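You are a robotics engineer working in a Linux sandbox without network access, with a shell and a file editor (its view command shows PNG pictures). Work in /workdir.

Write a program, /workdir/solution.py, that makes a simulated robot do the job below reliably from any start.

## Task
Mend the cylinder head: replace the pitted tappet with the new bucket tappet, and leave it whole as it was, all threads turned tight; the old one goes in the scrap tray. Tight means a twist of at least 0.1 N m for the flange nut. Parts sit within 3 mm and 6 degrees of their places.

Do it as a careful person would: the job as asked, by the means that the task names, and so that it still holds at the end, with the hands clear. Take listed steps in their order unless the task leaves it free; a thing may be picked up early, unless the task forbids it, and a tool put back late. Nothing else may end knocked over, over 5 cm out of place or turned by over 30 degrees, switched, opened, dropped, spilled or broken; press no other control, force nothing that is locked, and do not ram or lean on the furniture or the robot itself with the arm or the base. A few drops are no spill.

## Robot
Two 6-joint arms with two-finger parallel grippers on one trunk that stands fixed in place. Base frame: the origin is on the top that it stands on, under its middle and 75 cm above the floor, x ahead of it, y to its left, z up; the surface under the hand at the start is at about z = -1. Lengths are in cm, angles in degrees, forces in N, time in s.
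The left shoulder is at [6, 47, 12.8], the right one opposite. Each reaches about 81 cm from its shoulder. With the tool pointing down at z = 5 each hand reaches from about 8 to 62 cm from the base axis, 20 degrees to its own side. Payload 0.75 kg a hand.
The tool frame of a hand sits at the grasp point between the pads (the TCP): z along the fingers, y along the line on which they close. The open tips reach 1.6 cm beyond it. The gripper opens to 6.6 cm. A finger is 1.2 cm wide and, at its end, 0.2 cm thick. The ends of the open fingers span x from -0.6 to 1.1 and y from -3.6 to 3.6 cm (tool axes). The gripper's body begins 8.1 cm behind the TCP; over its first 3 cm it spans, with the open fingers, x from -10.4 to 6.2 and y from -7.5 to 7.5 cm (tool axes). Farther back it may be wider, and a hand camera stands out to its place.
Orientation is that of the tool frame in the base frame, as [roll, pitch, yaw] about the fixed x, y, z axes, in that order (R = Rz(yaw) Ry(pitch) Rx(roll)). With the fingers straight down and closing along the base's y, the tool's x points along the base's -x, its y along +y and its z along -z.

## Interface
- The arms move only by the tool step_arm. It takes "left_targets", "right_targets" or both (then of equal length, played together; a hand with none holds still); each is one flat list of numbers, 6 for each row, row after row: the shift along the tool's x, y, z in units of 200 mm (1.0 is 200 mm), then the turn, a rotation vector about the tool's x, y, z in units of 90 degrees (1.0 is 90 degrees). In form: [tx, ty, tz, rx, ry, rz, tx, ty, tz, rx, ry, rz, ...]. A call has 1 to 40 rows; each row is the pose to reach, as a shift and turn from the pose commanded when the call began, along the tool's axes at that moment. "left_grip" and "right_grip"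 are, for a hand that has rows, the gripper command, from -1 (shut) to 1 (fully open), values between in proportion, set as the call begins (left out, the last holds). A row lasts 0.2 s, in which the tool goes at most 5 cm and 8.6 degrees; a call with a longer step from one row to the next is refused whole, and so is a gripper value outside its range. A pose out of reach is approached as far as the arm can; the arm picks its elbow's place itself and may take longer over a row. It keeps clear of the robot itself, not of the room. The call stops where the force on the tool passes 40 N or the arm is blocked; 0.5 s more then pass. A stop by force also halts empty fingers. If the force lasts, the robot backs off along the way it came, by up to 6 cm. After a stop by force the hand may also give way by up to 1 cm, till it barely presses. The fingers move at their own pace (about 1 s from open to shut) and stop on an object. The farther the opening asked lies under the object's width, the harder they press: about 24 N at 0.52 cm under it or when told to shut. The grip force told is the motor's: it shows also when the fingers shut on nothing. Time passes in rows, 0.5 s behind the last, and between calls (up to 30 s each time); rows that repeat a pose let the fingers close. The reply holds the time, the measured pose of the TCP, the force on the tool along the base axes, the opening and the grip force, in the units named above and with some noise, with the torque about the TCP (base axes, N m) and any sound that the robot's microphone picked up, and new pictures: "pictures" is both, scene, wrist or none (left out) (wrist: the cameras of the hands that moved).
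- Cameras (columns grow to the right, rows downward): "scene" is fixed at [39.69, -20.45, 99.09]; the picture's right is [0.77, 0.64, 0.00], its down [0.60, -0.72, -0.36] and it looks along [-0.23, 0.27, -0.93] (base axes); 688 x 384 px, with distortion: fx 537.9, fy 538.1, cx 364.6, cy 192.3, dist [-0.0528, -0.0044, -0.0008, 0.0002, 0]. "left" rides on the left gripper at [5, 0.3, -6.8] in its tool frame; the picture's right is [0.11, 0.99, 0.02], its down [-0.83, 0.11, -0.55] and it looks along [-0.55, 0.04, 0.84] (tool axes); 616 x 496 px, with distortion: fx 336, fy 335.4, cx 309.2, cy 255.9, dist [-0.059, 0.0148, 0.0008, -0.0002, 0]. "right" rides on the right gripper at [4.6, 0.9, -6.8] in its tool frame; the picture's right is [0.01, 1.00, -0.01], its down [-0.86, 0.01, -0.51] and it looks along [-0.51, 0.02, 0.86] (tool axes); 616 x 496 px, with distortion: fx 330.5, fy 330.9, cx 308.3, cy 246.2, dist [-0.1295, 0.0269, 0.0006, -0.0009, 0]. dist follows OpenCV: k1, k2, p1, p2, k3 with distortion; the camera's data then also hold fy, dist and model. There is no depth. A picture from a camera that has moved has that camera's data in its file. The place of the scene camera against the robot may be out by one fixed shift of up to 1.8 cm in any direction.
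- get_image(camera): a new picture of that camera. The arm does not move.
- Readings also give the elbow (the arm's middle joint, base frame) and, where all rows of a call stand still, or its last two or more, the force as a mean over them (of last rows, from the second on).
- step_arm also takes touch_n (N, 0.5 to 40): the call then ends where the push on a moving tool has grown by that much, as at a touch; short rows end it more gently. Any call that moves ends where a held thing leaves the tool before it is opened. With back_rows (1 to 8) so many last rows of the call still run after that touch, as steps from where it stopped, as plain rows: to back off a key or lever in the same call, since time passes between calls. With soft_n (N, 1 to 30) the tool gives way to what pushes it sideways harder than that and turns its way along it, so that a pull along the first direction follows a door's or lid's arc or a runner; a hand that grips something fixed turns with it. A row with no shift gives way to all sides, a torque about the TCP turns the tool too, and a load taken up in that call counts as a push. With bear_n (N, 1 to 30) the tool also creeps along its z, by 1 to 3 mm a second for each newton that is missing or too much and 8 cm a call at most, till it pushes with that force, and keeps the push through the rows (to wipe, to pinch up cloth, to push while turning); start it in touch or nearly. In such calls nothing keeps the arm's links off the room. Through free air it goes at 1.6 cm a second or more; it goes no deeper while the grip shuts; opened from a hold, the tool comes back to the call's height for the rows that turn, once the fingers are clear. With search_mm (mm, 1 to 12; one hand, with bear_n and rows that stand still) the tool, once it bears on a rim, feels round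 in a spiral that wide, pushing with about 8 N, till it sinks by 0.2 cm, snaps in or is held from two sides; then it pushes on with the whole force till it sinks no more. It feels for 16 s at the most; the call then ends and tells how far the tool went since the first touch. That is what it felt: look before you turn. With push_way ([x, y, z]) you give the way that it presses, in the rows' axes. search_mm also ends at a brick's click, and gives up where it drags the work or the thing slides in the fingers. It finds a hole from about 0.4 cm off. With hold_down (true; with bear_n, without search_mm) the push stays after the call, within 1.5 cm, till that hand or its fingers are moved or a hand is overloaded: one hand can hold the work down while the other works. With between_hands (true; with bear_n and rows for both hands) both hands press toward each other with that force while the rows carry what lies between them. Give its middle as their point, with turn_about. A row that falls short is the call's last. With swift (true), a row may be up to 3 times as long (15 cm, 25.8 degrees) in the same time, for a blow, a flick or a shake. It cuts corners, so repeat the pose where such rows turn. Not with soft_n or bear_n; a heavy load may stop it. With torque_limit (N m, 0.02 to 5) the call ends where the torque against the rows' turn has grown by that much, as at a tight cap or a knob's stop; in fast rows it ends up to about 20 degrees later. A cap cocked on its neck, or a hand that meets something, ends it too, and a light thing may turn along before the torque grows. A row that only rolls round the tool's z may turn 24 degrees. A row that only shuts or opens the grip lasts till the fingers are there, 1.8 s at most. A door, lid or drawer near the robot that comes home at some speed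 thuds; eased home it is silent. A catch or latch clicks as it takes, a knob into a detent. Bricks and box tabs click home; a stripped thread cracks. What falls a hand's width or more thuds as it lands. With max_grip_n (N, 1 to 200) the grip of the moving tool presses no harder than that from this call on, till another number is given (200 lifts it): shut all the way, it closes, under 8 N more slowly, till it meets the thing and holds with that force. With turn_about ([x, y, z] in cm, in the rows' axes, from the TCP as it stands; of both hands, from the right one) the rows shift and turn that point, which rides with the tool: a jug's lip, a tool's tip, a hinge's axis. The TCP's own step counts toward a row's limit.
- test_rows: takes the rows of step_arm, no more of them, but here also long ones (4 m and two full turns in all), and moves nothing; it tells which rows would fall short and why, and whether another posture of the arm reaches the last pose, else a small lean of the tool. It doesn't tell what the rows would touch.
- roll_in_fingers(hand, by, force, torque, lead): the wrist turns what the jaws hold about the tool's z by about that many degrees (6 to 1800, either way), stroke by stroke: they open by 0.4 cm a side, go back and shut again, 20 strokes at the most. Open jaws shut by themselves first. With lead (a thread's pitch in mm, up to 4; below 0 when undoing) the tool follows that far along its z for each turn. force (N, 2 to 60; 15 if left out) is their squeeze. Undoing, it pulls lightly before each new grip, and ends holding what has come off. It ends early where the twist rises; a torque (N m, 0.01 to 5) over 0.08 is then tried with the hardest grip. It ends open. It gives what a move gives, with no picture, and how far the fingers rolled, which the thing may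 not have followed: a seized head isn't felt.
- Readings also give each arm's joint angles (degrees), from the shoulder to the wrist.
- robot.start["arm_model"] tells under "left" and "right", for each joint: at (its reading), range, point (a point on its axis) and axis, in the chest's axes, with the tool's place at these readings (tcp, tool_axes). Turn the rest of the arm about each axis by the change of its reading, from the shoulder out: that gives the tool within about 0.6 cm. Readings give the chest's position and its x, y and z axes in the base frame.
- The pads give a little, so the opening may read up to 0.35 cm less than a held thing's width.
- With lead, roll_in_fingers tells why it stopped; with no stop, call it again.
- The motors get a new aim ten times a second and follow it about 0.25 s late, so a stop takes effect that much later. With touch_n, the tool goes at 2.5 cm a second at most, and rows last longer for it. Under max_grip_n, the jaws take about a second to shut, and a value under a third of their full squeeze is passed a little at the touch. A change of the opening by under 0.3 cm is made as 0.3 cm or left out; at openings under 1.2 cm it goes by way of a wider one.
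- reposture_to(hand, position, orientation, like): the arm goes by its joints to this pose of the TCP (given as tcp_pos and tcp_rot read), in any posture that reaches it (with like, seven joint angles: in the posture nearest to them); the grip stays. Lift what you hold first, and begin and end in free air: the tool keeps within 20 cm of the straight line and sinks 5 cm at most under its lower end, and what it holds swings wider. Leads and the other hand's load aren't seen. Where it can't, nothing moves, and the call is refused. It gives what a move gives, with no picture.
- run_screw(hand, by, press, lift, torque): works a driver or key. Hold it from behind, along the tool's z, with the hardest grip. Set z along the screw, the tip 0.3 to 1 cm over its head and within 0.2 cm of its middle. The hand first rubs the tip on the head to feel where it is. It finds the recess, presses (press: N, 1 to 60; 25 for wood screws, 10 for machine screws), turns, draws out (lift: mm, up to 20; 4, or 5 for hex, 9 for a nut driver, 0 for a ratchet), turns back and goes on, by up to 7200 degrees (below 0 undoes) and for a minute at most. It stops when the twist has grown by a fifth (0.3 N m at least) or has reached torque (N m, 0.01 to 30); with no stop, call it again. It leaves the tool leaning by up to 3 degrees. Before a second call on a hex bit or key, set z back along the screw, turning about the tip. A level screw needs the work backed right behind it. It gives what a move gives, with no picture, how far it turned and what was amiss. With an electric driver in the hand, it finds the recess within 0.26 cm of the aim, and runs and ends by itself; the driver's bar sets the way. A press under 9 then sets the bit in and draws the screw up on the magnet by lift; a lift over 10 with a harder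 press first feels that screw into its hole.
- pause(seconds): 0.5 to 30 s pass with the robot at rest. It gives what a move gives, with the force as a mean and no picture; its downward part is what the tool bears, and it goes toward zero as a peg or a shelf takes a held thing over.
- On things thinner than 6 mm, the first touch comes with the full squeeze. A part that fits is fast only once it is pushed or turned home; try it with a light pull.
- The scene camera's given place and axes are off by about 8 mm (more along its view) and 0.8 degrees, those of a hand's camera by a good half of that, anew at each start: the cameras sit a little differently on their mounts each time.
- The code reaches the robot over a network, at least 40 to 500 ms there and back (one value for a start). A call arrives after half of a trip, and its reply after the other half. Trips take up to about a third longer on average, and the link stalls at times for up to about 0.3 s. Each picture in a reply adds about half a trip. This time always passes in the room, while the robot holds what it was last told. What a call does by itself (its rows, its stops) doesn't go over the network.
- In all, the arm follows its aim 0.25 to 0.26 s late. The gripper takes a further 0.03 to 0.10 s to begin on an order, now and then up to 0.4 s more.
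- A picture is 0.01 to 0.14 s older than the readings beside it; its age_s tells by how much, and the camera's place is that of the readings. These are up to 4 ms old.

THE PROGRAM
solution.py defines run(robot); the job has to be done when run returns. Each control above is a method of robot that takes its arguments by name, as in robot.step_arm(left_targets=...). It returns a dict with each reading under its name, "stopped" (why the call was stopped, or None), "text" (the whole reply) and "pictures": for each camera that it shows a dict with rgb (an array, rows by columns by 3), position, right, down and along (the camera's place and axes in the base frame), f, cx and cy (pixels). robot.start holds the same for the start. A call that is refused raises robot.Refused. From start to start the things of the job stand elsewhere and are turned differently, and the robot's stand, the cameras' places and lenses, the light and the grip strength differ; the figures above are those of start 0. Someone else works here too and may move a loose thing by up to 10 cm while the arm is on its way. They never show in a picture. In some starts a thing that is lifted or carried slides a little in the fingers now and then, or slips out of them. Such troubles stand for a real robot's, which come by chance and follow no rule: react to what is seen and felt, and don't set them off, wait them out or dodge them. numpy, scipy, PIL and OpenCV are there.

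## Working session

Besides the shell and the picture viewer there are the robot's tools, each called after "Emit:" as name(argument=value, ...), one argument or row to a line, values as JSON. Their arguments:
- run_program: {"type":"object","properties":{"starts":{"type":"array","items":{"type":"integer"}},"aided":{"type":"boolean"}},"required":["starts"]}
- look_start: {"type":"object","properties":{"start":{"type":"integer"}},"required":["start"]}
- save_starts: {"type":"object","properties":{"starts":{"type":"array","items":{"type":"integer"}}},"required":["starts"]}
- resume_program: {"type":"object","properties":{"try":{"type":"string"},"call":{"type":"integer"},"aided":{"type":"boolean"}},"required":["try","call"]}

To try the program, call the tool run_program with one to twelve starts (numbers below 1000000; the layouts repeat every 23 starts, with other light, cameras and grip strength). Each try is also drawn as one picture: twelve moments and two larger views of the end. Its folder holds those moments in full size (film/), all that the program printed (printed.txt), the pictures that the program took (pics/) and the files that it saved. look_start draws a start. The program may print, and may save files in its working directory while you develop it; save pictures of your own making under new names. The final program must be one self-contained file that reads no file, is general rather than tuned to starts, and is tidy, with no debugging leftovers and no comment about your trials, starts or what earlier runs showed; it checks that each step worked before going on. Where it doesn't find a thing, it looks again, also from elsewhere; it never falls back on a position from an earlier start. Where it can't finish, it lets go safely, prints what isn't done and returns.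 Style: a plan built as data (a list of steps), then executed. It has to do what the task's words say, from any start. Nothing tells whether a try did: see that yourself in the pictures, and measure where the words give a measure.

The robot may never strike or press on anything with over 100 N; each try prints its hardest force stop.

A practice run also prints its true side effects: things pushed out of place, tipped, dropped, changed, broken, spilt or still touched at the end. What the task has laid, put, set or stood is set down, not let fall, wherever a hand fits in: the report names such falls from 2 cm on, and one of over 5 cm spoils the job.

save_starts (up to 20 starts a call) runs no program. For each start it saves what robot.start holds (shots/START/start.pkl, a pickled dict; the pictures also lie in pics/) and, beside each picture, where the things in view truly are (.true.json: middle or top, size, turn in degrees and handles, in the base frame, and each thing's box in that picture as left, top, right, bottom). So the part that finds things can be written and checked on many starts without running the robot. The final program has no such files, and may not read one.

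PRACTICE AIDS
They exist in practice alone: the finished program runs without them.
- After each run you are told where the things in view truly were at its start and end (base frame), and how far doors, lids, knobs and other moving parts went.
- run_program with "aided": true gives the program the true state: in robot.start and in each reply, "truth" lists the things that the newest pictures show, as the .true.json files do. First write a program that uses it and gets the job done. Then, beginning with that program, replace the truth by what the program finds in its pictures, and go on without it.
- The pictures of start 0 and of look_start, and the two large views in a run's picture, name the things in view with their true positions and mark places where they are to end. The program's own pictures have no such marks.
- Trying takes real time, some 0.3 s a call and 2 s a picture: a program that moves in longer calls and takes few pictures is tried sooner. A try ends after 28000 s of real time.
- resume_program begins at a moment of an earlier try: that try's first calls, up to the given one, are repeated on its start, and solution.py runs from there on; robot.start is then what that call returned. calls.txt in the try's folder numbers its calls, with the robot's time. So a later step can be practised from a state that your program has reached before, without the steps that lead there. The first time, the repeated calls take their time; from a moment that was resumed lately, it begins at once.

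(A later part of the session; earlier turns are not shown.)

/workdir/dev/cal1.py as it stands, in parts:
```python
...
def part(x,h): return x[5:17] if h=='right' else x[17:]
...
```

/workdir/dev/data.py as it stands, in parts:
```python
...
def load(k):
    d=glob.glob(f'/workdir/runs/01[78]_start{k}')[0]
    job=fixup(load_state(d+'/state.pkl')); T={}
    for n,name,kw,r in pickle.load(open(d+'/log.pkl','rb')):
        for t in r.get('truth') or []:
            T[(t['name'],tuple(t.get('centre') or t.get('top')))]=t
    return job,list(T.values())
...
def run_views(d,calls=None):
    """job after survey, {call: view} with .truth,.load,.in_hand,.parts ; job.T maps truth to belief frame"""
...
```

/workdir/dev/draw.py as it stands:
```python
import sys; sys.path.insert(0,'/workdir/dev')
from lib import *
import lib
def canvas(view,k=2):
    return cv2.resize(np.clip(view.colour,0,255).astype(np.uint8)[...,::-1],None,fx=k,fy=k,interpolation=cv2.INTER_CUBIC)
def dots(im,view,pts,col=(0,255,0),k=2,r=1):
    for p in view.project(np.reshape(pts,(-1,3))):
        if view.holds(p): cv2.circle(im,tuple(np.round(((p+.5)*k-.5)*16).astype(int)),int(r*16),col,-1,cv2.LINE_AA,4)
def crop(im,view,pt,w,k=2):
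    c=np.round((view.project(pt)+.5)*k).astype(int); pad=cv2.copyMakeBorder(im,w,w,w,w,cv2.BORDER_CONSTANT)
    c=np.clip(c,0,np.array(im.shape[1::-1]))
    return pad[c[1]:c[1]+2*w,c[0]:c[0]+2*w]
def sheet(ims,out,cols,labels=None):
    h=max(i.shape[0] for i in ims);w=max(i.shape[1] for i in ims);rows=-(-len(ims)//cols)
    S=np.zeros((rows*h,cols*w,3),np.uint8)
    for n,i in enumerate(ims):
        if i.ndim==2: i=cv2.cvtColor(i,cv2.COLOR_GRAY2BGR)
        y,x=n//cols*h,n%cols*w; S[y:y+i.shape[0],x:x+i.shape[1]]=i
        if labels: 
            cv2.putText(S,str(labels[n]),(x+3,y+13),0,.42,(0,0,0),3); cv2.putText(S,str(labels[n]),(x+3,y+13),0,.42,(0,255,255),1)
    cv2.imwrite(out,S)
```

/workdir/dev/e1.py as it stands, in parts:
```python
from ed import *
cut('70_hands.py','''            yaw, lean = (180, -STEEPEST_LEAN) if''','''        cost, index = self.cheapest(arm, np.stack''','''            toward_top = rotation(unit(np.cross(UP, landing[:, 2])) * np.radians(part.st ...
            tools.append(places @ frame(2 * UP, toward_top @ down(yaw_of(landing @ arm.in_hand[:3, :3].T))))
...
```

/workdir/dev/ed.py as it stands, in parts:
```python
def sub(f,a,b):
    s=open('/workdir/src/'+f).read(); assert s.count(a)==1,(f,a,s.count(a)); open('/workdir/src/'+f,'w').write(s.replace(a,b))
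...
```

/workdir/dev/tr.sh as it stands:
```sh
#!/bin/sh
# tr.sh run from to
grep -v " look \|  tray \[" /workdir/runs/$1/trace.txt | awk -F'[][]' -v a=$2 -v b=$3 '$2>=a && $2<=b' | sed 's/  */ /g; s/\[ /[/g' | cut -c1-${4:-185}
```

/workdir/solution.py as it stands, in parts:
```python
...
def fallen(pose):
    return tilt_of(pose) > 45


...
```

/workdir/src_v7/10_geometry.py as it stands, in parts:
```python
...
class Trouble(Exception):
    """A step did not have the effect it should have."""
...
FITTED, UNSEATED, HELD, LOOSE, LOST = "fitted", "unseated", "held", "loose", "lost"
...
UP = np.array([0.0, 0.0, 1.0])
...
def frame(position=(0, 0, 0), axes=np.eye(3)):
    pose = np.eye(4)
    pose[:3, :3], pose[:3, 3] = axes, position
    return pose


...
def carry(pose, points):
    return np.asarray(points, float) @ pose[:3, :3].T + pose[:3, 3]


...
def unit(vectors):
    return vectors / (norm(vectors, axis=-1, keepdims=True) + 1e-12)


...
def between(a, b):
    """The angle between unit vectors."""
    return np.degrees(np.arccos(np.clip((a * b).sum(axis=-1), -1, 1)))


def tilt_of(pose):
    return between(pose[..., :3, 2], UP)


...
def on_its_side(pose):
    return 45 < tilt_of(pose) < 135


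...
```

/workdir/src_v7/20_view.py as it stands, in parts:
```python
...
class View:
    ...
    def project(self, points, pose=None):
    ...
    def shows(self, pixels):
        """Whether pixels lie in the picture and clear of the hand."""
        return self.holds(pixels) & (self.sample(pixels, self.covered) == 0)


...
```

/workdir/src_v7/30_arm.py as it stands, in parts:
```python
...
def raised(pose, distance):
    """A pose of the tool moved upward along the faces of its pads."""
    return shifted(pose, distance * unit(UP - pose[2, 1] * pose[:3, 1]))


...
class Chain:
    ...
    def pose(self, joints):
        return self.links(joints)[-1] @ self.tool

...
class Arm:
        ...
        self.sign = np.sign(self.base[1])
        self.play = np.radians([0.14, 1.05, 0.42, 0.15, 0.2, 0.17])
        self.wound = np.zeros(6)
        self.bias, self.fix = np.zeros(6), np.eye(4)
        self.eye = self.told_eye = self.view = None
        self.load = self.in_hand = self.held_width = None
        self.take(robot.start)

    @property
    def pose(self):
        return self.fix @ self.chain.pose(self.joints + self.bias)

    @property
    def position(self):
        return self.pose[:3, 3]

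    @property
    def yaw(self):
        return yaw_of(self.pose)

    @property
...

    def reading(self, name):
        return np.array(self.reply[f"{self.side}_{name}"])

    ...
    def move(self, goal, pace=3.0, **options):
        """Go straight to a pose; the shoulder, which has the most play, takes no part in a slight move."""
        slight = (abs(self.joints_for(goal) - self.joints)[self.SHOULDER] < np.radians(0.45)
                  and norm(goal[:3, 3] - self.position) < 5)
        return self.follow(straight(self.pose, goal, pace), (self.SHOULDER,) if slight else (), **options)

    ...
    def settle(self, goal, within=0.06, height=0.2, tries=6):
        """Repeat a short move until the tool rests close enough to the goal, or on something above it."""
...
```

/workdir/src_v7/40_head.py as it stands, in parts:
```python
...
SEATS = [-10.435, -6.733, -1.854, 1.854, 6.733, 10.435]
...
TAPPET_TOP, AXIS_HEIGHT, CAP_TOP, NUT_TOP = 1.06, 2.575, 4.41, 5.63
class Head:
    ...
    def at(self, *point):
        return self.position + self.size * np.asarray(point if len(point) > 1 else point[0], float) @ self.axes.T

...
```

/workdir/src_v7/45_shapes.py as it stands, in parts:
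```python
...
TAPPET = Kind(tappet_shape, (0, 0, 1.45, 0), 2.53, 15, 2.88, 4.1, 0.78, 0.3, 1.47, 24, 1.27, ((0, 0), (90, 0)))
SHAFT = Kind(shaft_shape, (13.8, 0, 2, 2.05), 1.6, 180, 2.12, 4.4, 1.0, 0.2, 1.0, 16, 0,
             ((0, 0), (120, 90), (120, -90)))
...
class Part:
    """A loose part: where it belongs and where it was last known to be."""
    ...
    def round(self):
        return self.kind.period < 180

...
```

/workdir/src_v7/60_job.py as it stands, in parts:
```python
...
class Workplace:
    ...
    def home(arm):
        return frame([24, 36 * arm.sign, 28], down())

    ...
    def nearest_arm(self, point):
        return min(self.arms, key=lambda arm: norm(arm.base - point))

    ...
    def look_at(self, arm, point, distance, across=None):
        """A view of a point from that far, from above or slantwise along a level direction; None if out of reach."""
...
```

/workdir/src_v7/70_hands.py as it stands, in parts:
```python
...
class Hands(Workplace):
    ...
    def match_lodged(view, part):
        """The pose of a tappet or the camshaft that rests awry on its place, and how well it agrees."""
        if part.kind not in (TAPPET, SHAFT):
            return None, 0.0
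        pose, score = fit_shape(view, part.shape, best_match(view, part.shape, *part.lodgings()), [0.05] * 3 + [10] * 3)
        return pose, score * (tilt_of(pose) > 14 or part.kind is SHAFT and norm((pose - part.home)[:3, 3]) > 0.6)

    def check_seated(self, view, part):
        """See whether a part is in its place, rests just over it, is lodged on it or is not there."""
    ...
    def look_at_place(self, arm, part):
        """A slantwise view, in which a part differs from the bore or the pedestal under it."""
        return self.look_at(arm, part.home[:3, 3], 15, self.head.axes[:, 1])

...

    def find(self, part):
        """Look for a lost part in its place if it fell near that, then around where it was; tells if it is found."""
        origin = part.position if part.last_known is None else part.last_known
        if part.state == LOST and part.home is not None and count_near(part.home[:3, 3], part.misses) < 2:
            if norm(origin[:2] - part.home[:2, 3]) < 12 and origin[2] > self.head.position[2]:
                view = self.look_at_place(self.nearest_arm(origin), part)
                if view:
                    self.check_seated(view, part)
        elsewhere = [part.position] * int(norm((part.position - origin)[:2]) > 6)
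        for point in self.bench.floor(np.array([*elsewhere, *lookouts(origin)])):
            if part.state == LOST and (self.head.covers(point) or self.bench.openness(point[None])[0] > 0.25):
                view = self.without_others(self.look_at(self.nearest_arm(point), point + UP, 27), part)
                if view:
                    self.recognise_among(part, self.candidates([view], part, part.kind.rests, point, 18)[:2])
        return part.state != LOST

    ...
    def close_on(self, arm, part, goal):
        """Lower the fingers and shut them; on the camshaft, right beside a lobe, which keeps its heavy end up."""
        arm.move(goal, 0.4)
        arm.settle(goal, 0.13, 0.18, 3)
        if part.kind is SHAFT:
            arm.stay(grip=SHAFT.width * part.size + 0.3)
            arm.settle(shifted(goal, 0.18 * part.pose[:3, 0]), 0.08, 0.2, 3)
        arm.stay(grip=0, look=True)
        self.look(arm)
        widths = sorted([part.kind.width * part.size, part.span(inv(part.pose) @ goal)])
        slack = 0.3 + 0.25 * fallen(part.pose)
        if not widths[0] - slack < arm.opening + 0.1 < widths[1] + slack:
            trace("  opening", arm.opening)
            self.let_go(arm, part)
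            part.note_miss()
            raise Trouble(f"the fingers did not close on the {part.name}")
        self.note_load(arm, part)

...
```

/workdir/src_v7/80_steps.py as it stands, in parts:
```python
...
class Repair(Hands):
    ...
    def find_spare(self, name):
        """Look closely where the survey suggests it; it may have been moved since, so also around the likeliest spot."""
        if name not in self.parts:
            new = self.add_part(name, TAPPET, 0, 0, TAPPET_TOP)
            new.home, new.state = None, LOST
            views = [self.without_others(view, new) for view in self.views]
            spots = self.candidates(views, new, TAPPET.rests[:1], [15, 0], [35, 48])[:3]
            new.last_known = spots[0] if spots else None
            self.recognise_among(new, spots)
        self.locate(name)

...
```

```bash
cd /workdir; sh dev/tr.sh 037_start106 350 430 170
```

```text
[350] rust [0. 0. 0.35 0. 0. 0. ]
[351] rust [0. 0. 0.37 0. 0. 0. ]
[351] STEP draw the pitted tappet out of its seat
[351] take_out pitted tappet right yaw 90.27 lean 10.0
[357] hold pitted tappet home [-0.07 -0.08 0.05] tilt 0.7 ERR [-0.1 0.12 -0.04] ttilt 0 score 0.69 slid [-0.07 0.01 -0.04] [-0.43 -0.19 -0.01]
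[358] hold pitted tappet home [-0. -0.09 2.81] tilt 0.3 ERR [-0.03 0.01 -0.02] ttilt 0 score 0.75 slid [0. -0. -0.01] [0.45 0.19 -0.16]
[358] STEP put the pitted tappet in the scrap tray
[358] tray_pose right [15. -28.5 0.62] 0.23
[358] route right [13.69 -24.54 18.12] 100.0 cost 0.04 top 21.2 16
[359] TROUBLE the pitted tappet slipped out of the fingers
[359] STEP put the pitted tappet in the scrap tray
[359] route right [10.75 -4.62 17.05] 20.0 cost 0.01 top 21.08 20
[360] seated pitted tappet home [-0. -0.09 1.12] tilt 3.3 ERR [0.31 0.14 -0.17] ttilt 125 score 0.34 lodged 0.52
[360] route right [16.29 -5.17 29.49] -60.0 cost 0.02 top 29.49 25
[361] candidate pitted tappet 0.01 [14.69 -4. 9.48] 0.0
[362] recognise pitted tappet home [-0.36 -0.04 1.48] tilt 0.0 ERR [0.53 -0.04 -0.3 ] ttilt 125 scores [(0, 0.42), (90, 0.37), (90, 0.39)]
[362] route right [24. -36. 28.] 0.0 cost 0.06 top 28.0 24
[363] route left [19.26 9.08 29.24] 60.0 cost 0.0 top 29.24 18
[364] candidate pitted tappet 0.26 [4.59 -4.04 0.22] 90.0
[364] candidate pitted tappet 0.03 [15.09 7.06 9.48] 90.0
[364] candidate pitted tappet 0.01 [21.39 6.16 0.22] 90.0
[364] route left [24. 36. 28.] 0.0 cost 0.0 top 28.63 18
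[365] route right [5.54 -3.84 8.51] -20.0 cost 0.08 top 27.9 27
[366] recognise pitted tappet at [4.36 -2.61 1.67] tilt 90.0 ERR [8.24 -2.02 10.26] ttilt 125 scores [(0, 0.1), (90, 0.3), (90, 0.3)]
[366] route right [24. -36. 28.] 0.0 cost 0.07 top 28.0 27
[367] route left [16.61 9.47 17.24] 60.0 cost 0.0 top 27.75 18
[368] recognise pitted tappet home [-11.33 0.12 0.38] tilt 90.0 ERR [-7.99 5.21 -3.29] ttilt 125 scores [(0, 0.19), (90, 0.38), (90, 0.27)]
[368] route left [24. 36. 28.] 0.0 cost 0.0 top 28.0 18
[369] route right [7.3 -9.15 20.23] 0.0 cost 0.02 top 28.0 19
[370] route right [19.95 -14.81 29.49] -40.0 cost 0.0 top 29.49 12
[371] candidate pitted tappet 0.03 [15.39 -22.27 0.22] 90.0
[371] route right [16.26 -24.22 8.25] -80.0 cost 0.07 top 29.53 15
[372] recognise pitted tappet at [14.96 -22.32 1.67] tilt 90.0 ERR [-20.07 -2.57 1.91] ttilt 125 scores [(0, 0.12), (90, 0.33), (90, 0.33)]
[372] route right [24. -36. 28.] 0.0 cost 0.05 top 28.0 23
[373] route left [13.94 19.77 20.24] 0.0 cost 0.0 top 27.46 12
[375] route left [24. 36. 28.] 0.0 cost 0.0 top 28.0 19
[376] route right [-0.77 -19.66 20.23] 0.0 cost 0.0 top 27.86 17
[377] route right [0.77 -30.63 20.23] 40.0 cost 0.0 top 20.23 13
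[378] candidate pitted tappet 0.0 [16.8 -32.1 0.62] 90.0
[378] route right [16.44 -31.2 8.91] 80.0 cost 0.0 top 20.15 15
[379] recognise pitted tappet at [17.8 -32.33 2.07] tilt 90.0 ERR [25.35 -8.39 13.12] ttilt 125 scores [(0, 0.21), (90, 0.5), (90, 0.48)]
[379] route right [17.96 -30.29 9.13] -80.0 cost 0.04 top 15.87 38
[380] verdict pitted tappet at [18.43 -31.77 2.05] tilt 90.0 ERR [-25.71 -0.51 14.07] ttilt 125 scores [(0, -34, 0.22), (90, 0, 0.4), (90, -3, 0.38)]
[380] route right [24. -36. 28.] 0.0 cost 0.02 top 28.0 21
[381] route left [23.15 32.78 19.98] 0.0 cost 0.0 top 27.71 8
[382] route left [24. 36. 28.] 0.0 cost 0.0 top 28.0 8
[383] route right [42.47 -33.35 20.23] -40.0 cost 0.05 top 27.97 18
[384] route right [24. -36. 28.] 0.0 cost 0.05 top 28.0 18
[385] route left [5.71 28.5 18.8 ] 140.0 cost 0.0 top 27.78 43
[387] route left [38.62 35.84 19.98] 120.0 cost 0.02 top 21.9 66
[389] route left [24. 36. 28.] 0.0 cost 0.0 top 28.0 28
[390] route right [21.53 -53.04 20.23] 20.0 cost 0.0 top 28.17 12
[392] route right [24. -36. 28.] 0.0 cost 0.0 top 28.0 14
[393] route left [22.89 53.71 19.98] -20.0 cost 0.0 top 28.1 12
[394] candidate pitted tappet 0.05 [36.8 60.7 0.22] 90.0
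[394] candidate pitted tappet 0.04 [11.3 59.8 0.22] 90.0
[394] candidate pitted tappet 0.02 [13.4 59.5 0.22] 90.0
[394] route left [34.69 62.62 7.98] 140.0 cost 0.02 top 20.07 38
[395] recognise pitted tappet at [38.14 60.33 1.8 ] tilt 90.0 ERR [-24.74 -64.5 -0.65] ttilt 125 scores [(0, 0.25), (90, 0.55), (90, 0.56)]
[395] route left [36.91 57.99 8.64] 60.0 cost 0.14 top 8.64 24
[396] verdict pitted tappet at [38.3 60.56 1.79] tilt 90.0 ERR [-58.53 11.05 35.55] ttilt 125 scores [(0, -45, 0.18), (90, -6, 0.39), (90, -5, 0.39)]
[396] route left [14.02 60.67 7.98] 20.0 cost 0.13 top 8.57 18
[397] recognise pitted tappet at [11.43 59.32 1.61] tilt 90.0 ERR [-20.56 60.54 1.3 ] ttilt 125 scores [(0, 0.24), (90, 0.33), (90, 0.35)]
[397] route left [36.83 53.61 19.92] 20.0 cost 0.09 top 19.92 15
[398] candidate pitted tappet 0.06 [37.9 55. 0.22] 90.0
[398] candidate pitted tappet 0.04 [40.3 55. 0.22] 90.0
[398] candidate pitted tappet 0.04 [42.1 55. 0.22] 90.0
[398] route left [38.28 52.17 7.98] -80.0 cost 0.06 top 19.68 25
[399] recognise pitted tappet at [39.03 55.31 1.55] tilt 90.0 ERR [47.88 34.6 26.68] ttilt 125 scores [(0, 0.23), (90, 0.64), (90, 0.63)]
[399] route left [38.69 52.68 8.39] 80.0 cost 0.14 top 8.39 33
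[400] verdict pitted tappet at [39.69 55.3 1.55] tilt 90.0 ERR [-53.82 -14.52 33.54] ttilt 125 scores [(0, -45, 0.18), (90, 8, 0.43), (90, 8, 0.43)]
[400] route left [38.78 52.59 7.98] -120.0 cost 0.15 top 16.98 47
[402] recognise pitted tappet at [41.69 55.42 1.73] tilt 90.0 ERR [58.11 -6.02 30.59] ttilt 125 scores [(0, 0.2), (90, 0.59), (90, 0.6)]
[402] route left [41.35 52.8 8.57] 80.0 cost 0.17 top 19.14 49
[404] verdict pitted tappet at [42.33 56.2 1.74] tilt 90.0 ERR [-54.92 -17.48 33.99] ttilt 125 scores [(0, -46, 0.17), (90, 4, 0.41), (90, 1, 0.41)]
[404] TROUBLE the pitted tappet was not found
[404] STEP put the pitted tappet in the scrap tray
[404] route left [24. 36. 28.] 0.0 cost 0.06 top 28.0 22
[405] route right [10.75 -4.62 17.05] 20.0 cost 0.01 top 28.05 20
[406] seated pitted tappet home [0.16 -0.02 1.01] tilt 2.0 ERR [0.31 -0.02 -0.05] ttilt 125 score 0.34 lodged 0.58
[406] fetch pitted tappet right cost 1.38 yaw 93.14 lean 58.92
[406] route right [14.06 -3.86 15.66] 93.14 cost 0.02 top 18.66 23
[407] sight pitted tappet home [-0.02 1.3 0.58] tilt 58.4 ERR [-0.03 0.01 -0.1 ] ttilt 125 score 0.72 moved [0.27 -0.03 -0.01]
[408] sight pitted tappet home [-0. 1.24 0.55] tilt 58.4 ERR [-0.02 0.07 -0.07] ttilt 125 score 0.73 moved [-0.06 -0.02 -0.03]
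[410] hold pitted tappet home [-0.08 1.32 -0.15] tilt 87.5 ERR [-0.09 0.17 0.14] ttilt 117 score 0.25 slid [-0.07 -0.02 0.09] [1.05 -0.15 0.51]
[411] tray_pose right [15. -28.5 0.62] 0.25
[411] route right [13.69 -24.54 18.12] 100.0 cost 0.04 top 20.74 16
[412] tray_pose right [15. -28.25 0.62] 0.25
[412] hold pitted tappet at [13.83 -25.08 16.39] tilt 87.3 ERR [-0.11 0.02 0.06] ttilt 93 score 0.63 slid [-0.03 -0.03 0.68] [1.34 -0.62 -0.11]
[412] tray_pose right [15. -28.25 0.62] 0.24
[412] route right [14.84 -28.05 5.08] 144.4 cost 0.21 top 18.33 13
[414] press [-0.07 0.03 -0.17] [-2. 2. 12.7] None
[417] route right [14.49 -28.76 8.94] 100.0 cost 0.04 top 10.64 13
[418] recognise pitted tappet at [15.06 -28.42 2.06] tilt 90.0 ERR [-0.06 0.13 -0.09] ttilt 90 scores [(0, 0.36), (90, 0.75), (90, 0.75)]
[418] route right [14.47 -28.78 9.38] 80.0 cost 0.01 top 9.38 8
[419] verdict pitted tappet at [15.05 -28.44 2.06] tilt 90.0 ERR [0.01 0.14 -0.1 ] ttilt 90 scores [(0, -4, 0.38), (90, 70, 0.76), (90, 82, 0.76)]
[419] STEP fit the new tappet in place of the pitted tappet
[419] fetch new tappet right cost 0.1 yaw -22.23 lean 10.0
[419] route right [4.27 -26.28 7.53] -22.23 cost 0.02 top 10.53 24
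[420] sight new tappet at [4.09 -26.15 1.43] tilt 0.0 ERR [0.24 0.14 -0.11] ttilt 0 score 0.76 moved [-0.04 0.08 0.07]
[421] sight new tappet at [4.07 -26.12 1.45] tilt 0.0 ERR [0.27 0.15 -0.14] ttilt 0 score 0.71 moved [-0.03 0.02 0.02]
[424] hold new tappet at [4.07 -26. 1.46] tilt 0.2 ERR [0.26 0.17 -0.14] ttilt 0 score 0.73 slid [0.04 0. -0.01] [0.05 -0.08 0.24]
[425] route right [14.12 -4.04 19.73] 90.5 cost 0.09 top 20.81 33
[426] hold new tappet home [0.22 -0.07 7.61] tilt 1.3 ERR [0.04 0. 0.07] ttilt 1 score 0.69 slid [0. -0. 0.01] [0.09 -0.01 0.15]
[428] hold new tappet home [0.26 0.15 2.01] tilt 0.2 ERR [-0.06 0.08 -0.01] ttilt 0 score 0.71 slid [0. 0. -0.01] [-0.28 -0.16 0.33]
```

```bash
cd /workdir; python3 - <<'E'
import pickle,numpy as np
L=pickle.load(open('runs/037_start95/log.pkl','rb'))
for n,name,kw,r in L:
    if 389<=n<=404 or 412<=n<=417: print(n,r['right_tcp_pos'],r['right_tcp_rot'],r['right_joint angles'],r['right_contact_force'],r['stopped'], [l for l in r['text'].split('\n') if 'short' in l or 'clear' in l][:1])
E
grep -h "fetch new" runs/0*_start{3,26,49,72}/trace.txt
```

```text
389 [22.43, -33.18, 23.85] [177.7, 1.5, -125.5] [37.5, -27.9, 0.0, 114.7, 2.7, 92.5, -16.9] [-1.8, -0.1, -8.6] None []
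390 [-9.27, -34.93, 6.17] [179.9, 8.6, -162.9] [148.3, -17.3, 0.0, 142.5, -7.4, 60.5, 135.2] [-1.1, 0.8, 6.4] None []
391 [-9.53, -34.99, 4.93] [179.3, 8.1, -163.0] [148.9, -15.7, 0.0, 144.0, -7.8, 56.8, 136.4] [-1.2, 2.3, 6.4] None ["right hand out of reach, approached as far as the arm can: row 3 (row 3: the arm would meet the robot's body; short by 0.6 cm and 0.0 degrees)"]
392 [-9.53, -34.99, 4.9] [179.3, 8.1, -163.0] [148.9, -15.6, 0.0, 144.0, -7.8, 56.7, 136.4] [-1.7, 1.7, 7.5] None ["right hand out of reach, approached as far as the arm can: row 1 (row 1: the arm would meet the robot's body; short by 0.7 cm and 0.0 degrees)"]
393 [-9.57, -34.98, 4.79] [179.3, 8.1, -163.1] [148.9, -15.3, 0.0, 144.0, -7.8, 56.5, 136.5] [-1.8, 1.2, 7.0] None ["right hand out of reach, approached as far as the arm can: row 1 (row 1: the arm would meet the robot's body; short by 0.6 cm and 0.0 degrees)"]
394 [-9.57, -34.98, 4.78] [179.3, 8.1, -163.1] [148.9, -15.3, 0.0, 144.0, -7.8, 56.5, 136.5] [-1.6, 2.2, 7.3] None ["right hand out of reach, approached as far as the arm can: row 1 (row 1: the arm would meet the robot's body; short by 0.6 cm and 0.0 degrees)"]
395 [-9.57, -34.98, 4.78] [179.3, 8.1, -163.1] [148.9, -15.3, 0.0, 144.0, -7.8, 56.5, 136.5] [-1.0, 2.0, 6.7] None ["right hand out of reach, approached as far as the arm can: row 1 (row 1: the arm would meet the robot's body; short by 0.6 cm and 0.0 degrees)"]
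396 [-9.57, -34.98, 4.78] [179.3, 8.1, -163.1] [148.9, -15.3, 0.0, 144.0, -7.8, 56.5, 136.5] [-1.4, 1.9, 7.7] None ["right hand out of reach, approached as far as the arm can: row 1 (row 1: the arm would meet the robot's body; short by 0.6 cm and 0.0 degrees)"]
397 [-9.57, -34.98, 4.78] [179.3, 8.1, -163.1] [148.9, -15.3, 0.0, 144.0, -7.8, 56.5, 136.5] [-1.1, 1.2, 7.8] None ["right hand out of reach, approached as far as the arm can: row 1 (row 1: the arm would meet the robot's body; short by 0.5 cm and 0.0 degrees)"]
398 [-9.52, -35.01, 4.64] [179.3, 8.2, -163.0] [148.9, -15.2, 0.0, 144.2, -7.8, 56.2, 136.5] [-2.0, 0.8, 6.0] None ["right hand out of reach, approached as far as the arm can: row 3 (row 3: the arm would meet the robot's body; short by 0.7 cm and 0.0 degrees)"]
399 [-9.52, -35.01, 4.64] [179.3, 8.2, -163.0] [148.9, -15.2, 0.0, 144.2, -7.8, 56.2, 136.5] [-2.0, 1.1, 7.2] None ["right hand out of reach, approached as far as the arm can: row 1 (row 1: the arm would meet the robot's body; short by 2.0 cm and 0.0 degrees)"]
400 [-9.52, -35.01, 4.64] [179.3, 8.2, -163.0] [148.9, -15.2, 0.0, 144.2, -7.8, 56.2, 136.5] [-2.6, 0.7, 6.4] None ["right hand out of reach, approached as far as the arm can: row 1 (row 1: the arm would meet the robot's body; short by 2.0 cm and 0.0 degrees)"]
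401 [-9.52, -35.01, 4.64] [179.3, 8.2, -163.0] [148.9, -15.2, 0.0, 144.2, -7.8, 56.2, 136.5] [-1.7, 1.1, 6.7] None ["right hand out of reach, approached as far as the arm can: row 1 (row 1: the arm would meet the robot's body; short by 1.9 cm and 0.0 degrees)"]
402 [-9.52, -35.01, 4.61] [179.3, 8.2, -163.0] [148.9, -15.1, 0.0, 144.2, -7.8, 56.1, 136.5] [-1.3, 0.2, 7.2] None []
403 [-9.52, -34.98, 4.6] [179.3, 8.2, -162.9] [148.9, -15.1, 0.0, 144.2, -7.9, 56.1, 136.5] [-2.6, 0.5, 1.4] None []
404 [-9.52, -34.97, 4.61] [179.2, 8.3, -163.0] [149.0, -15.1, 0.0, 144.2, -8.0, 56.1, 136.7] [-0.8, 3.0, 0.3] None []
412 [-9.58, -34.98, 6.4] [-178.1, 8.9, 99.3] [135.5, -16.8, 0.0, 141.6, 7.7, 61.5, -147.7] [-0.6, 2.7, 6.6] None []
413 [-9.45, -34.99, 4.18] [-177.8, 8.2, 99.7] [135.5, -14.2, 0.0, 144.5, 8.0, 55.3, -149.0] [-1.8, 1.1, 6.2] None []
414 [-9.52, -34.86, 4.15] [-177.6, 8.0, 99.4] [135.2, -14.1, 0.0, 144.5, 8.1, 55.0, -149.1] [4.4, -3.3, -2.8] None []
415 [-9.55, -34.67, 2.7] [-177.4, 8.3, 99.7] [134.7, -11.1, 0.0, 145.4, 8.8, 51.3, -150.7] [-1.6, 1.3, 6.6] None []
416 [-9.65, -34.78, 2.7] [-177.7, 8.3, 99.1] [135.2, -11.1, 0.0, 145.4, 8.6, 51.4, -149.4] [-1.1, 2.4, 3.6] None []
417 [-9.63, -34.8, 2.69] [-177.7, 8.3, 99.1] [135.3, -11.1, 0.0, 145.4, 8.6, 51.3, -149.4] [-3.9, 3.3, 3.8] None []
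[300]  fetch new tappet right cost 0.46 yaw 13.63 lean 10.0
[316]  fetch new tappet right cost 0.35 yaw -0.93 lean 0.0
[362]  fetch new tappet right cost 0.28 yaw 102.44 lean 16.0
[414]  fetch new tappet right cost 235.57 yaw 174.7 lean 57.0
[414]  fetch new tappet right cost 235.57 yaw 174.7 lean 57.0
[414]  fetch new tappet right cost 235.57 yaw 174.7 lean 57.0
[414]  fetch new tappet right cost 235.57 yaw 174.7 lean 57.0
[299]  fetch new tappet right cost 0.46 yaw -83.19 lean 10.0
[317]  fetch new tappet right cost 0.46 yaw 14.17 lean 10.0
[367]  fetch new tappet right cost 0.45 yaw -90.55 lean 10.0
```

```bash
cd /workdir/dev; cat data.py; cat seatset.py; cat show.py
```

```text
from draw import *
import glob, json
def fixup(job):
    for v in job.views:
        if v.arm: v.covered=finger_mask(v,v.arm.eye)
    return job
def load(k):
    d=glob.glob(f'/workdir/runs/01[78]_start{k}')[0]
    job=fixup(load_state(d+'/state.pkl')); T={}
    for n,name,kw,r in pickle.load(open(d+'/log.pkl','rb')):
        for t in r.get('truth') or []:
            T[(t['name'],tuple(t.get('centre') or t.get('top')))]=t
    return job,list(T.values())
def picture(path):
    j=json.load(open(path[:-4]+'.json')); j['rgb']=cv2.imread(path)[...,::-1]; return j
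def old_views():
    d='/workdir/runs/015_start0'; job=fixup(load_state(d+'/state_275.pkl'))
    L=[l for l in pickle.load(open(d+'/log.pkl','rb')) if l[2].get('pictures')]
    out={}
    for l,f in zip(L,sorted(glob.glob(d+'/pics/*.png'))):
        side='left' if 'left' in f else 'right'; arm=job.arms[side=='left']
        arm.take(dict(l[3],pictures={side:picture(f)})); v=job.look(arm); v.truth=l[3]['truth']; out[int(f.split('/')[-1][:3])]=v
    return job,out
class Rec: pass
def run_views(d,calls=None):
    """job after survey, {call: view} with .truth,.load,.in_hand,.parts ; job.T maps truth to belief frame"""
    d='/workdir/runs/'+d; job=load_state(d+'/survey.pkl'); L=pickle.load(open(d+'/log.pkl','rb'))
    job.bench.__dict__.setdefault('tray',getattr(job,'tray',None)); job.__dict__.setdefault('stops',[]); lib._LOG[:]=L[:lib._CALLS[0]]; t,s=lib.trace,lib.save_state; lib.trace=lib.save_state=lambda *a:None; lib.trace_survey(job); lib.trace,lib.save_state=t,s
    job.T=lib._TRUE.get('T'); files=[f for f in sorted(glob.glob(d+'/pics/*.png'),key=lambda f:int(f.split('/')[-1].split('_')[0])) if not f.split('/')[-1].startswith('000')]
    F={l[0]:(f,l[3]) for l,f in zip([l for l in L if l[2].get('pictures')],files)}; out={}
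    for c,side,pose,tool,op,eye,load,ih,parts in pickle.load(open(d+'/views.pkl','rb')):
        if calls is not None and not (calls(c,load,parts) if callable(calls) else c in calls): continue
        if c not in F: continue
        v=View(picture(F[c][0])); v.arm=job.arms[side=='left']; v.pose,v.tool,v.opening=pose,tool,op; v.covered=finger_mask(v,eye)
        v.truth,v.load,v.in_hand,v.parts,v.reply=F[c][1].get('truth'),load,ih,parts,F[c][1]; out[c]=v
    return job,out
def pic_of(d,call):
    d='/workdir/runs/'+d; files=[f for f in sorted(glob.glob(d+'/pics/*.png'),key=lambda f:int(f.split('/')[-1].split('_')[0])) if not f.split('/')[-1].startswith('000')]
    C=[int(l.split()[0]) for l in open(d+'/raw.txt') if "'pictures'" in l]
    k=max(i for i,c in enumerate(C) if c<=call); return files[k],C[k]
def layout(k):
    lib.Job=Repair; job,T=load(k); job.parts={}; job.busy=None; job.stops=[]
    for v in job.views: v.head=None
    for a in job.arms: a.load=None; a.base=a.chain.points[1]; a.sign=np.sign(a.base[1])
    views=job.views; c,t=job.calibrate,lib.trace_survey
    job.calibrate=lambda arm:setattr(job,'views',views); lib.trace_survey=lambda j:None; job.survey(); lib.trace_survey=t
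    return job,T
# benchmark of check_seated on logged views: (kind, present?, view angle) -> state/score
from data import *
rows=[]
for d in sorted(glob.glob('/workdir/runs/026_start*'))+sorted(glob.glob('/workdir/runs/025_start*'))[:6]:
    d=d.split('/')[-1]; tr=open(f'/workdir/runs/{d}/trace.txt').read().split('\n')
    at=lambda s:[int(l[1:l.index(']')]) for l in tr if 'STEP' in l and s in l][0]
    a,b=at('take the first bearing cap'),at('screw the first nut') if any('screw the first' in l for l in tr) else 500
    job,V=run_views(d,lambda c,load,parts:a<=c<=b); h=job.head; out=[]
    for c,v in V.items():
        if not h.covers(v.tool[:3,3],4): continue
        v.head=h
        if v.load:
            kind=NUT if 'nut' in v.load else CAP if 'cap' in v.load else SHAFT if 'shaft' in v.load else TAPPET
            v.cover(carry(v.tool@v.in_hand,kind.form(h.size).points))
        items=[]
        for n,(p,s) in v.parts.items():
            if 'tappet' in n: continue
            if s==FITTED or s==LOOSE and not h.covers(p[:3,3]): items.append((job.parts[n],s==FITTED))
        if 'pitted tappet' in v.parts and v.parts['camshaft'][1]==LOOSE:
            if v.parts['pitted tappet'][1]==FITTED: seat=h.local(v.parts['pitted tappet'][0][:3,3])[0]
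            for x in SEATS:
                p=Part('t',TAPPET,h.size,frame(h.at(x,0,TAPPET_TOP),h.axes))
                if abs(x-seat)>1: items.append((p,True))
                elif v.parts['pitted tappet'][1]!=FITTED and v.parts['new tappet'][1] in(LOOSE,HELD) and v.tool[2,3]>h.position[2]+5: items.append((p,False))
        for p,there in items:
            px=v.project(carry(p.home,p.shape.points)); w=v.pose[:3,3]-p.home[:3,3]
            if v.shows(px).mean()<(.6 if p.kind is SHAFT else .85) or not 11<norm(w)<22: continue
            out.append((d,c,p,there,v,between(unit(w),UP),abs(unit(w)@h.axes[:,1])))
    rng=np.random.default_rng(0); keep=[]
    for k in(NUT,CAP,TAPPET,SHAFT):
        for t in(0,1):
            L=[o for o in out if o[2].kind is k and o[3]==t]; keep+=[L[i] for i in rng.permutation(len(L))[:4]]
    for o in keep:
        got=[]; lib.trace_part=lambda tag,j,v,p,pose,*m:got.append((h.axes.T@(pose-p.home)[:3,3],m[1],m[3]))
        o[2].state=LOST; job.check_seated(o[4],o[2])
        rows.append((o[2].kind.form.__name__[:3],o[3],round(o[5]),round(o[6],1),o[2].state,round(got[0][1],2),round(got[0][2],2),got[0][0],o[0],o[1]))
pickle.dump(rows,open('/tmp/seatrows.pkl','wb'))
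from collections import Counter
for k in('nut','cap','tap','sha'):
    for t in(True,False):
        R=[r for r in rows if r[0]==k and r[1]==t]
        if R: print(k,t,len(R),Counter(r[4] for r in R),np.percentile([r[5] for r in R],[0,10,50,90,100]))
for r in sorted(rows,key=lambda r:r[:3]):
    if (r[4]!=FITTED) if r[1] else (r[4]!=LOST): print(*r)
# show.py run calls... : pictures with believed held part drawn
from data import *
d=sys.argv[1]; calls=[int(c) for c in sys.argv[2:]]; ims=[]; lab=[]
try: job,V=run_views(d,[pic_of(d,c)[1] for c in calls])
except Exception as e: print(e); V={}
for c in calls:
    f,c=pic_of(d,c)
    if c in V:
        v=V[c]; im=canvas(v,1)
        for n,(p,s) in v.parts.items():
            if s in(HELD,LOOSE):
                kind=NUT if 'nut' in n else CAP if 'cap' in n else SHAFT if 'shaft' in n else TAPPET; sh=kind.form(job.head.size)
                dots(im,v,carry(p,sh.seen(p,v)[0]),(0,255,0) if s==HELD else (255,0,255),1,0.8)
    else: im=cv2.imread(f)
    ims.append(cv2.resize(im,None,fx=.75,fy=.75,interpolation=cv2.INTER_AREA) if len(calls)>4 else im); lab.append(c)
sheet(ims,'/workdir/view/a.png',2 if len(calls)<=4 else 3,lab)
```

```bash
cd /workdir/dev; python3 show.py 037_start106 360 362 406 407; python3 - <<'E'
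from data import *
job,V=run_views('037_start106',[360,361,362,363,406,407,408]); h=job.head
p=Part('t',TAPPET,h.size,frame(h.at(SEATS[2],0,TAPPET_TOP),h.axes))
for c,v in V.items():
    v.head=h; pose,s=job.match_lodged(v,p); print(c,round(s,2),tilt_of(pose).round(),h.axes.T@(carry(pose,p.waist)-carry(p.home,p.waist)), between(unit(v.pose[:3,3]-p.position),UP).round())
print([t for t in V[407].truth if 'pitted' in t['name']])
E
```

```text
360 0.52 62.0 [ 0.12 -0.12  1.16] 47.0
361 0.79 57.0 [-0.01  0.22  1.09] 4.0
362 0.78 58.0 [-0.02  0.22  1.1 ] 10.0
406 0.58 58.0 [ 0.01 -0.06  1.2 ] 47.0
407 0.69 57.0 [-0.08  0.21  1.02] 26.0
408 0.42 29.0 [0.22 0.01 1.22] 31.0
[{'name': 'pitted tappet', 'centre': [14.7, -4.1, 10.2], 'size': [3.0, 3.0, 2.6], 'yaw': -120.0, 'tilt': 125, 'foot_top_z': [7.7, 12.6]}]
```

View /workdir/view/a.png

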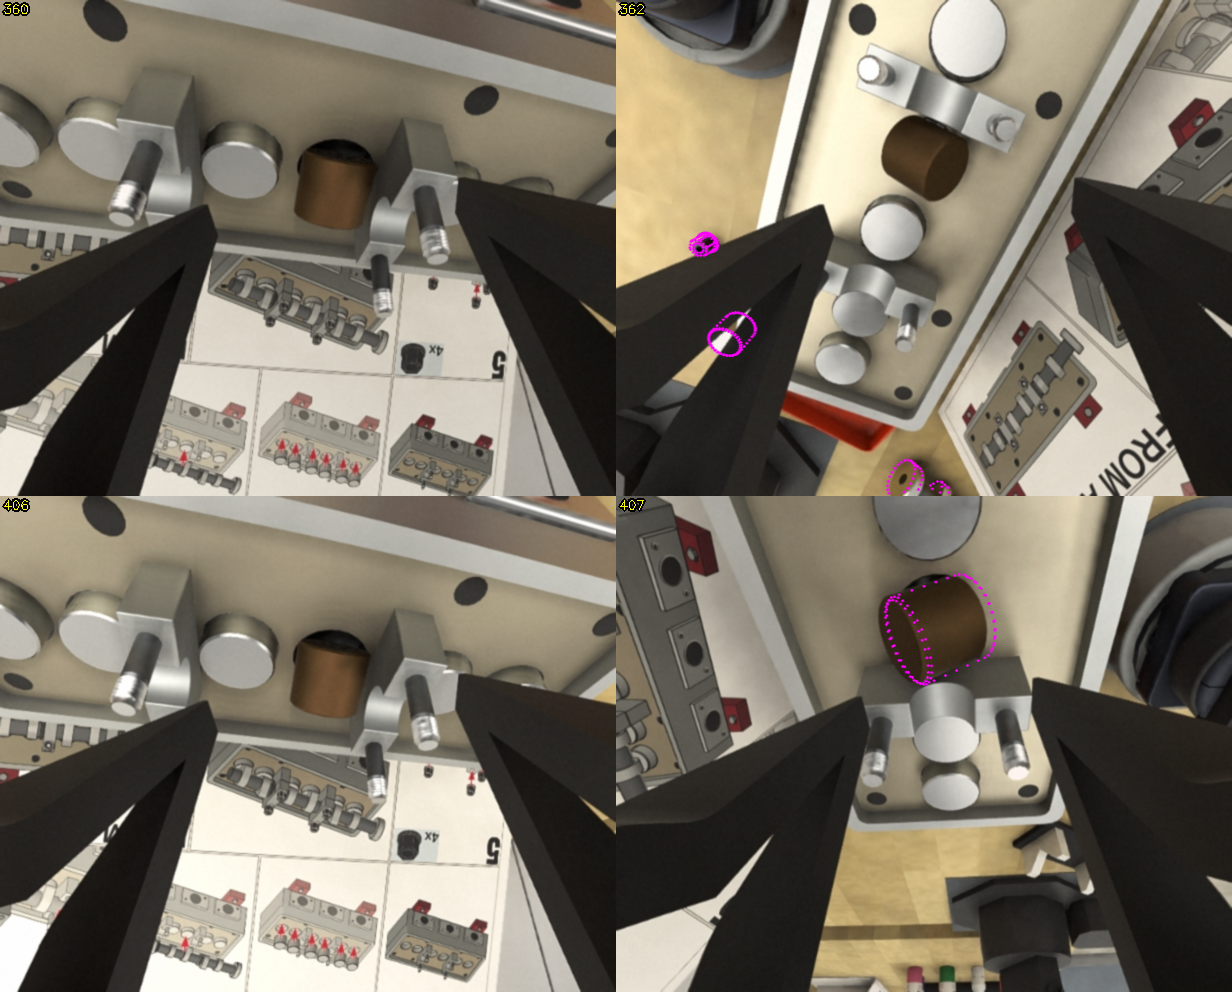

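```bash
cd /workdir/dev; cat > lodg.py <<'E'
from data import *
for d in sorted(glob.glob('/workdir/runs/028_start*'))+sorted(glob.glob('/workdir/runs/033_start*'))[:4]:
    d=d.split('/')[-1]
    try: job,V=run_views(d,lambda c,load,parts:'pitted tappet' in parts and parts['pitted tappet'][1]!=FITTED and parts['new tappet'][1]!=FITTED and not load)
    except Exception as e: print(d,e); continue
    h=job.head; out=[]
    P=pickle.load(open(f'/workdir/runs/{d}/views.pkl','rb')); H=[p[-1]['pitted tappet'][0] for p in P if 'pitted tappet' in p[-1] and p[-1]['pitted tappet'][1]==FITTED]
    if not H: continue
    p=Part('t',TAPPET,h.size,H[0])
    for c,v in V.items():
        w=v.pose[:3,3]-p.position; v.head=h
        if between(unit(w),UP)>25 or norm(w)>30 or v.shows(v.project(carry(p.home,p.shape.points))).mean()<.9: continue
        near=[t['tilt'] if 'tilt' in t else 0 for t in v.truth or [] if 'tappet' in t['name'] and job.T is not None and norm((carry(job.T,t['centre'])-p.position)[:2])<1.5]
        pose,s=job.match_lodged(v,p); out.append((c,round(s,2),int(tilt_of(pose)),int(norm(w)),near))
    print(d,out[:8],flush=True)
E
timeout 570 python3 lodg.py 2>&1 | sed 's/np.float[0-9]*//g'
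```

```text
028_start58 [(398, 0.57, 33, 15, []), (406, 0.47, 41, 16, []), (407, 0.54, 36, 15, []), (416, 0.68, 29, 15, []), (580, 0.35, 70, 14, [])]
028_start60 [(385, 0.46, 45, 26, []), (386, 0.4, 20, 15, [])]
028_start61 [(407, 0.62, 17, 15, []), (408, 0.62, 34, 27, []), (409, 0.62, 20, 15, []), (462, 0.6, 18, 12, [])]
028_start63 [(442, 0.52, 49, 12, [0])]
028_start64 [(371, 0.68, 19, 13, [0])]
028_start65 [(378, 0.55, 34, 12, [0]), (416, 0.5, 45, 12, [0])]
028_start66 [(321, 0.83, 14, 12, [6]), (323, 0.69, 25, 14, [6]), (324, 0.74, 28, 10, [6]), (338, 0.56, 20, 11, [0]), (362, 0.66, 30, 19, []), (363, 0.63, 25, 15, []), (365, 0.0, 8, 14, []), (366, 0.51, 35, 12, [])]
028_start67 []
033_start24 []
033_start46 []
033_start58 []
033_start60 []
```

```bash
cd /workdir/dev && python3 - <<'E'
from ed import *
sub('70_hands.py','''    def find(self, part):''','''    def look_in_place(self, arm, part):
        """A tappet that lies in the mouth of its bore shows best from above."""
        view = self.look_at_place(arm, part)
        if view:
            self.check_seated(view, part)
        view = part.state == LOST and part.kind is TAPPET and self.look_at(arm, part.home[:3, 3], 15)
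        if view:
            pose, score = self.match_lodged(view, part)
            if score > self.CLEAR_MATCH + 0.1 and on_its_side(pose):
                part.pose, part.state = pose, LOOSE

    def find(self, part):''')
sub('70_hands.py','''                view = self.look_at_place(self.nearest_arm(origin), part)
                if view:
                    self.check_seated(view, part)
''','''                self.look_in_place(self.nearest_arm(origin), part)
''')
sub('30_arm.py','''    def reading(self''','''    @property
    def falls_short(self):
        return "out of reach" in self.reply["text"]

    def reading(self''')
sub('70_hands.py','''        arm.settle(goal, 0.13, 0.18, 3)
        if part.kind is SHAFT:''','''        arm.settle(goal, 0.13, 0.18, 3)
        if arm.falls_short and norm(arm.position - goal[:3, 3]) > 0.5:
            self.stops.append(goal)
            arm.move(raised(arm.pose, 3.5), 1.0)
            raise Trouble(f"the {arm.side} hand does not get down to the {part.name}")
        if part.kind is SHAFT:''')
E
python3 final.py; cd ..; python3 dev/unused.py; cat dev/final.py
```

```text
long 2090 121 """Look closely where the survey suggests it; it may have be
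global run
global __str__
attrs set()
#!/usr/bin/env python3
"""clean build: src/*.py without trace lines -> final.py (and solution.py with 'go')"""
import glob,re,sys,py_compile,shutil
text=''.join(open(f).read() for f in sorted(glob.glob('/workdir/src/*.py')))
lines=[l for l in text.split('\n') if not re.match(r'\s*trace(_\w+)?\(',l)]
out='\n'.join(lines).rstrip('\n')+'\n'
assert 'trace' not in out
open('/workdir/dev/final_out.py','w').write(out); py_compile.compile('/workdir/dev/final_out.py',doraise=True)
for i,l in enumerate(out.split('\n')):
    if len(l)>120: print('long',i+1,len(l),l.strip()[:60])
if 'go' in sys.argv: shutil.copy('/workdir/dev/final_out.py','/workdir/solution.py')
```

```bash
cd /workdir/dev && python3 - <<'E'
from ed import *
sub('70_hands.py','norm(arm.position - goal[:3, 3]) > 0.5:','norm(arm.position - goal[:3, 3]) > 0.5 + 0.5 * fallen(part.pose):')
sub('80_steps.py','Look closely where the survey suggests it; it may have been moved since, so also around the likeliest spot.','Look closely where the survey suggests it and, as it may have been moved since, around the best spot.')
E
python3 final.py go; cd ..; rm -rf src_v7; cp -r src src_v7
wc solution.py
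```

```text
  2325  14141 119614 solution.py
```

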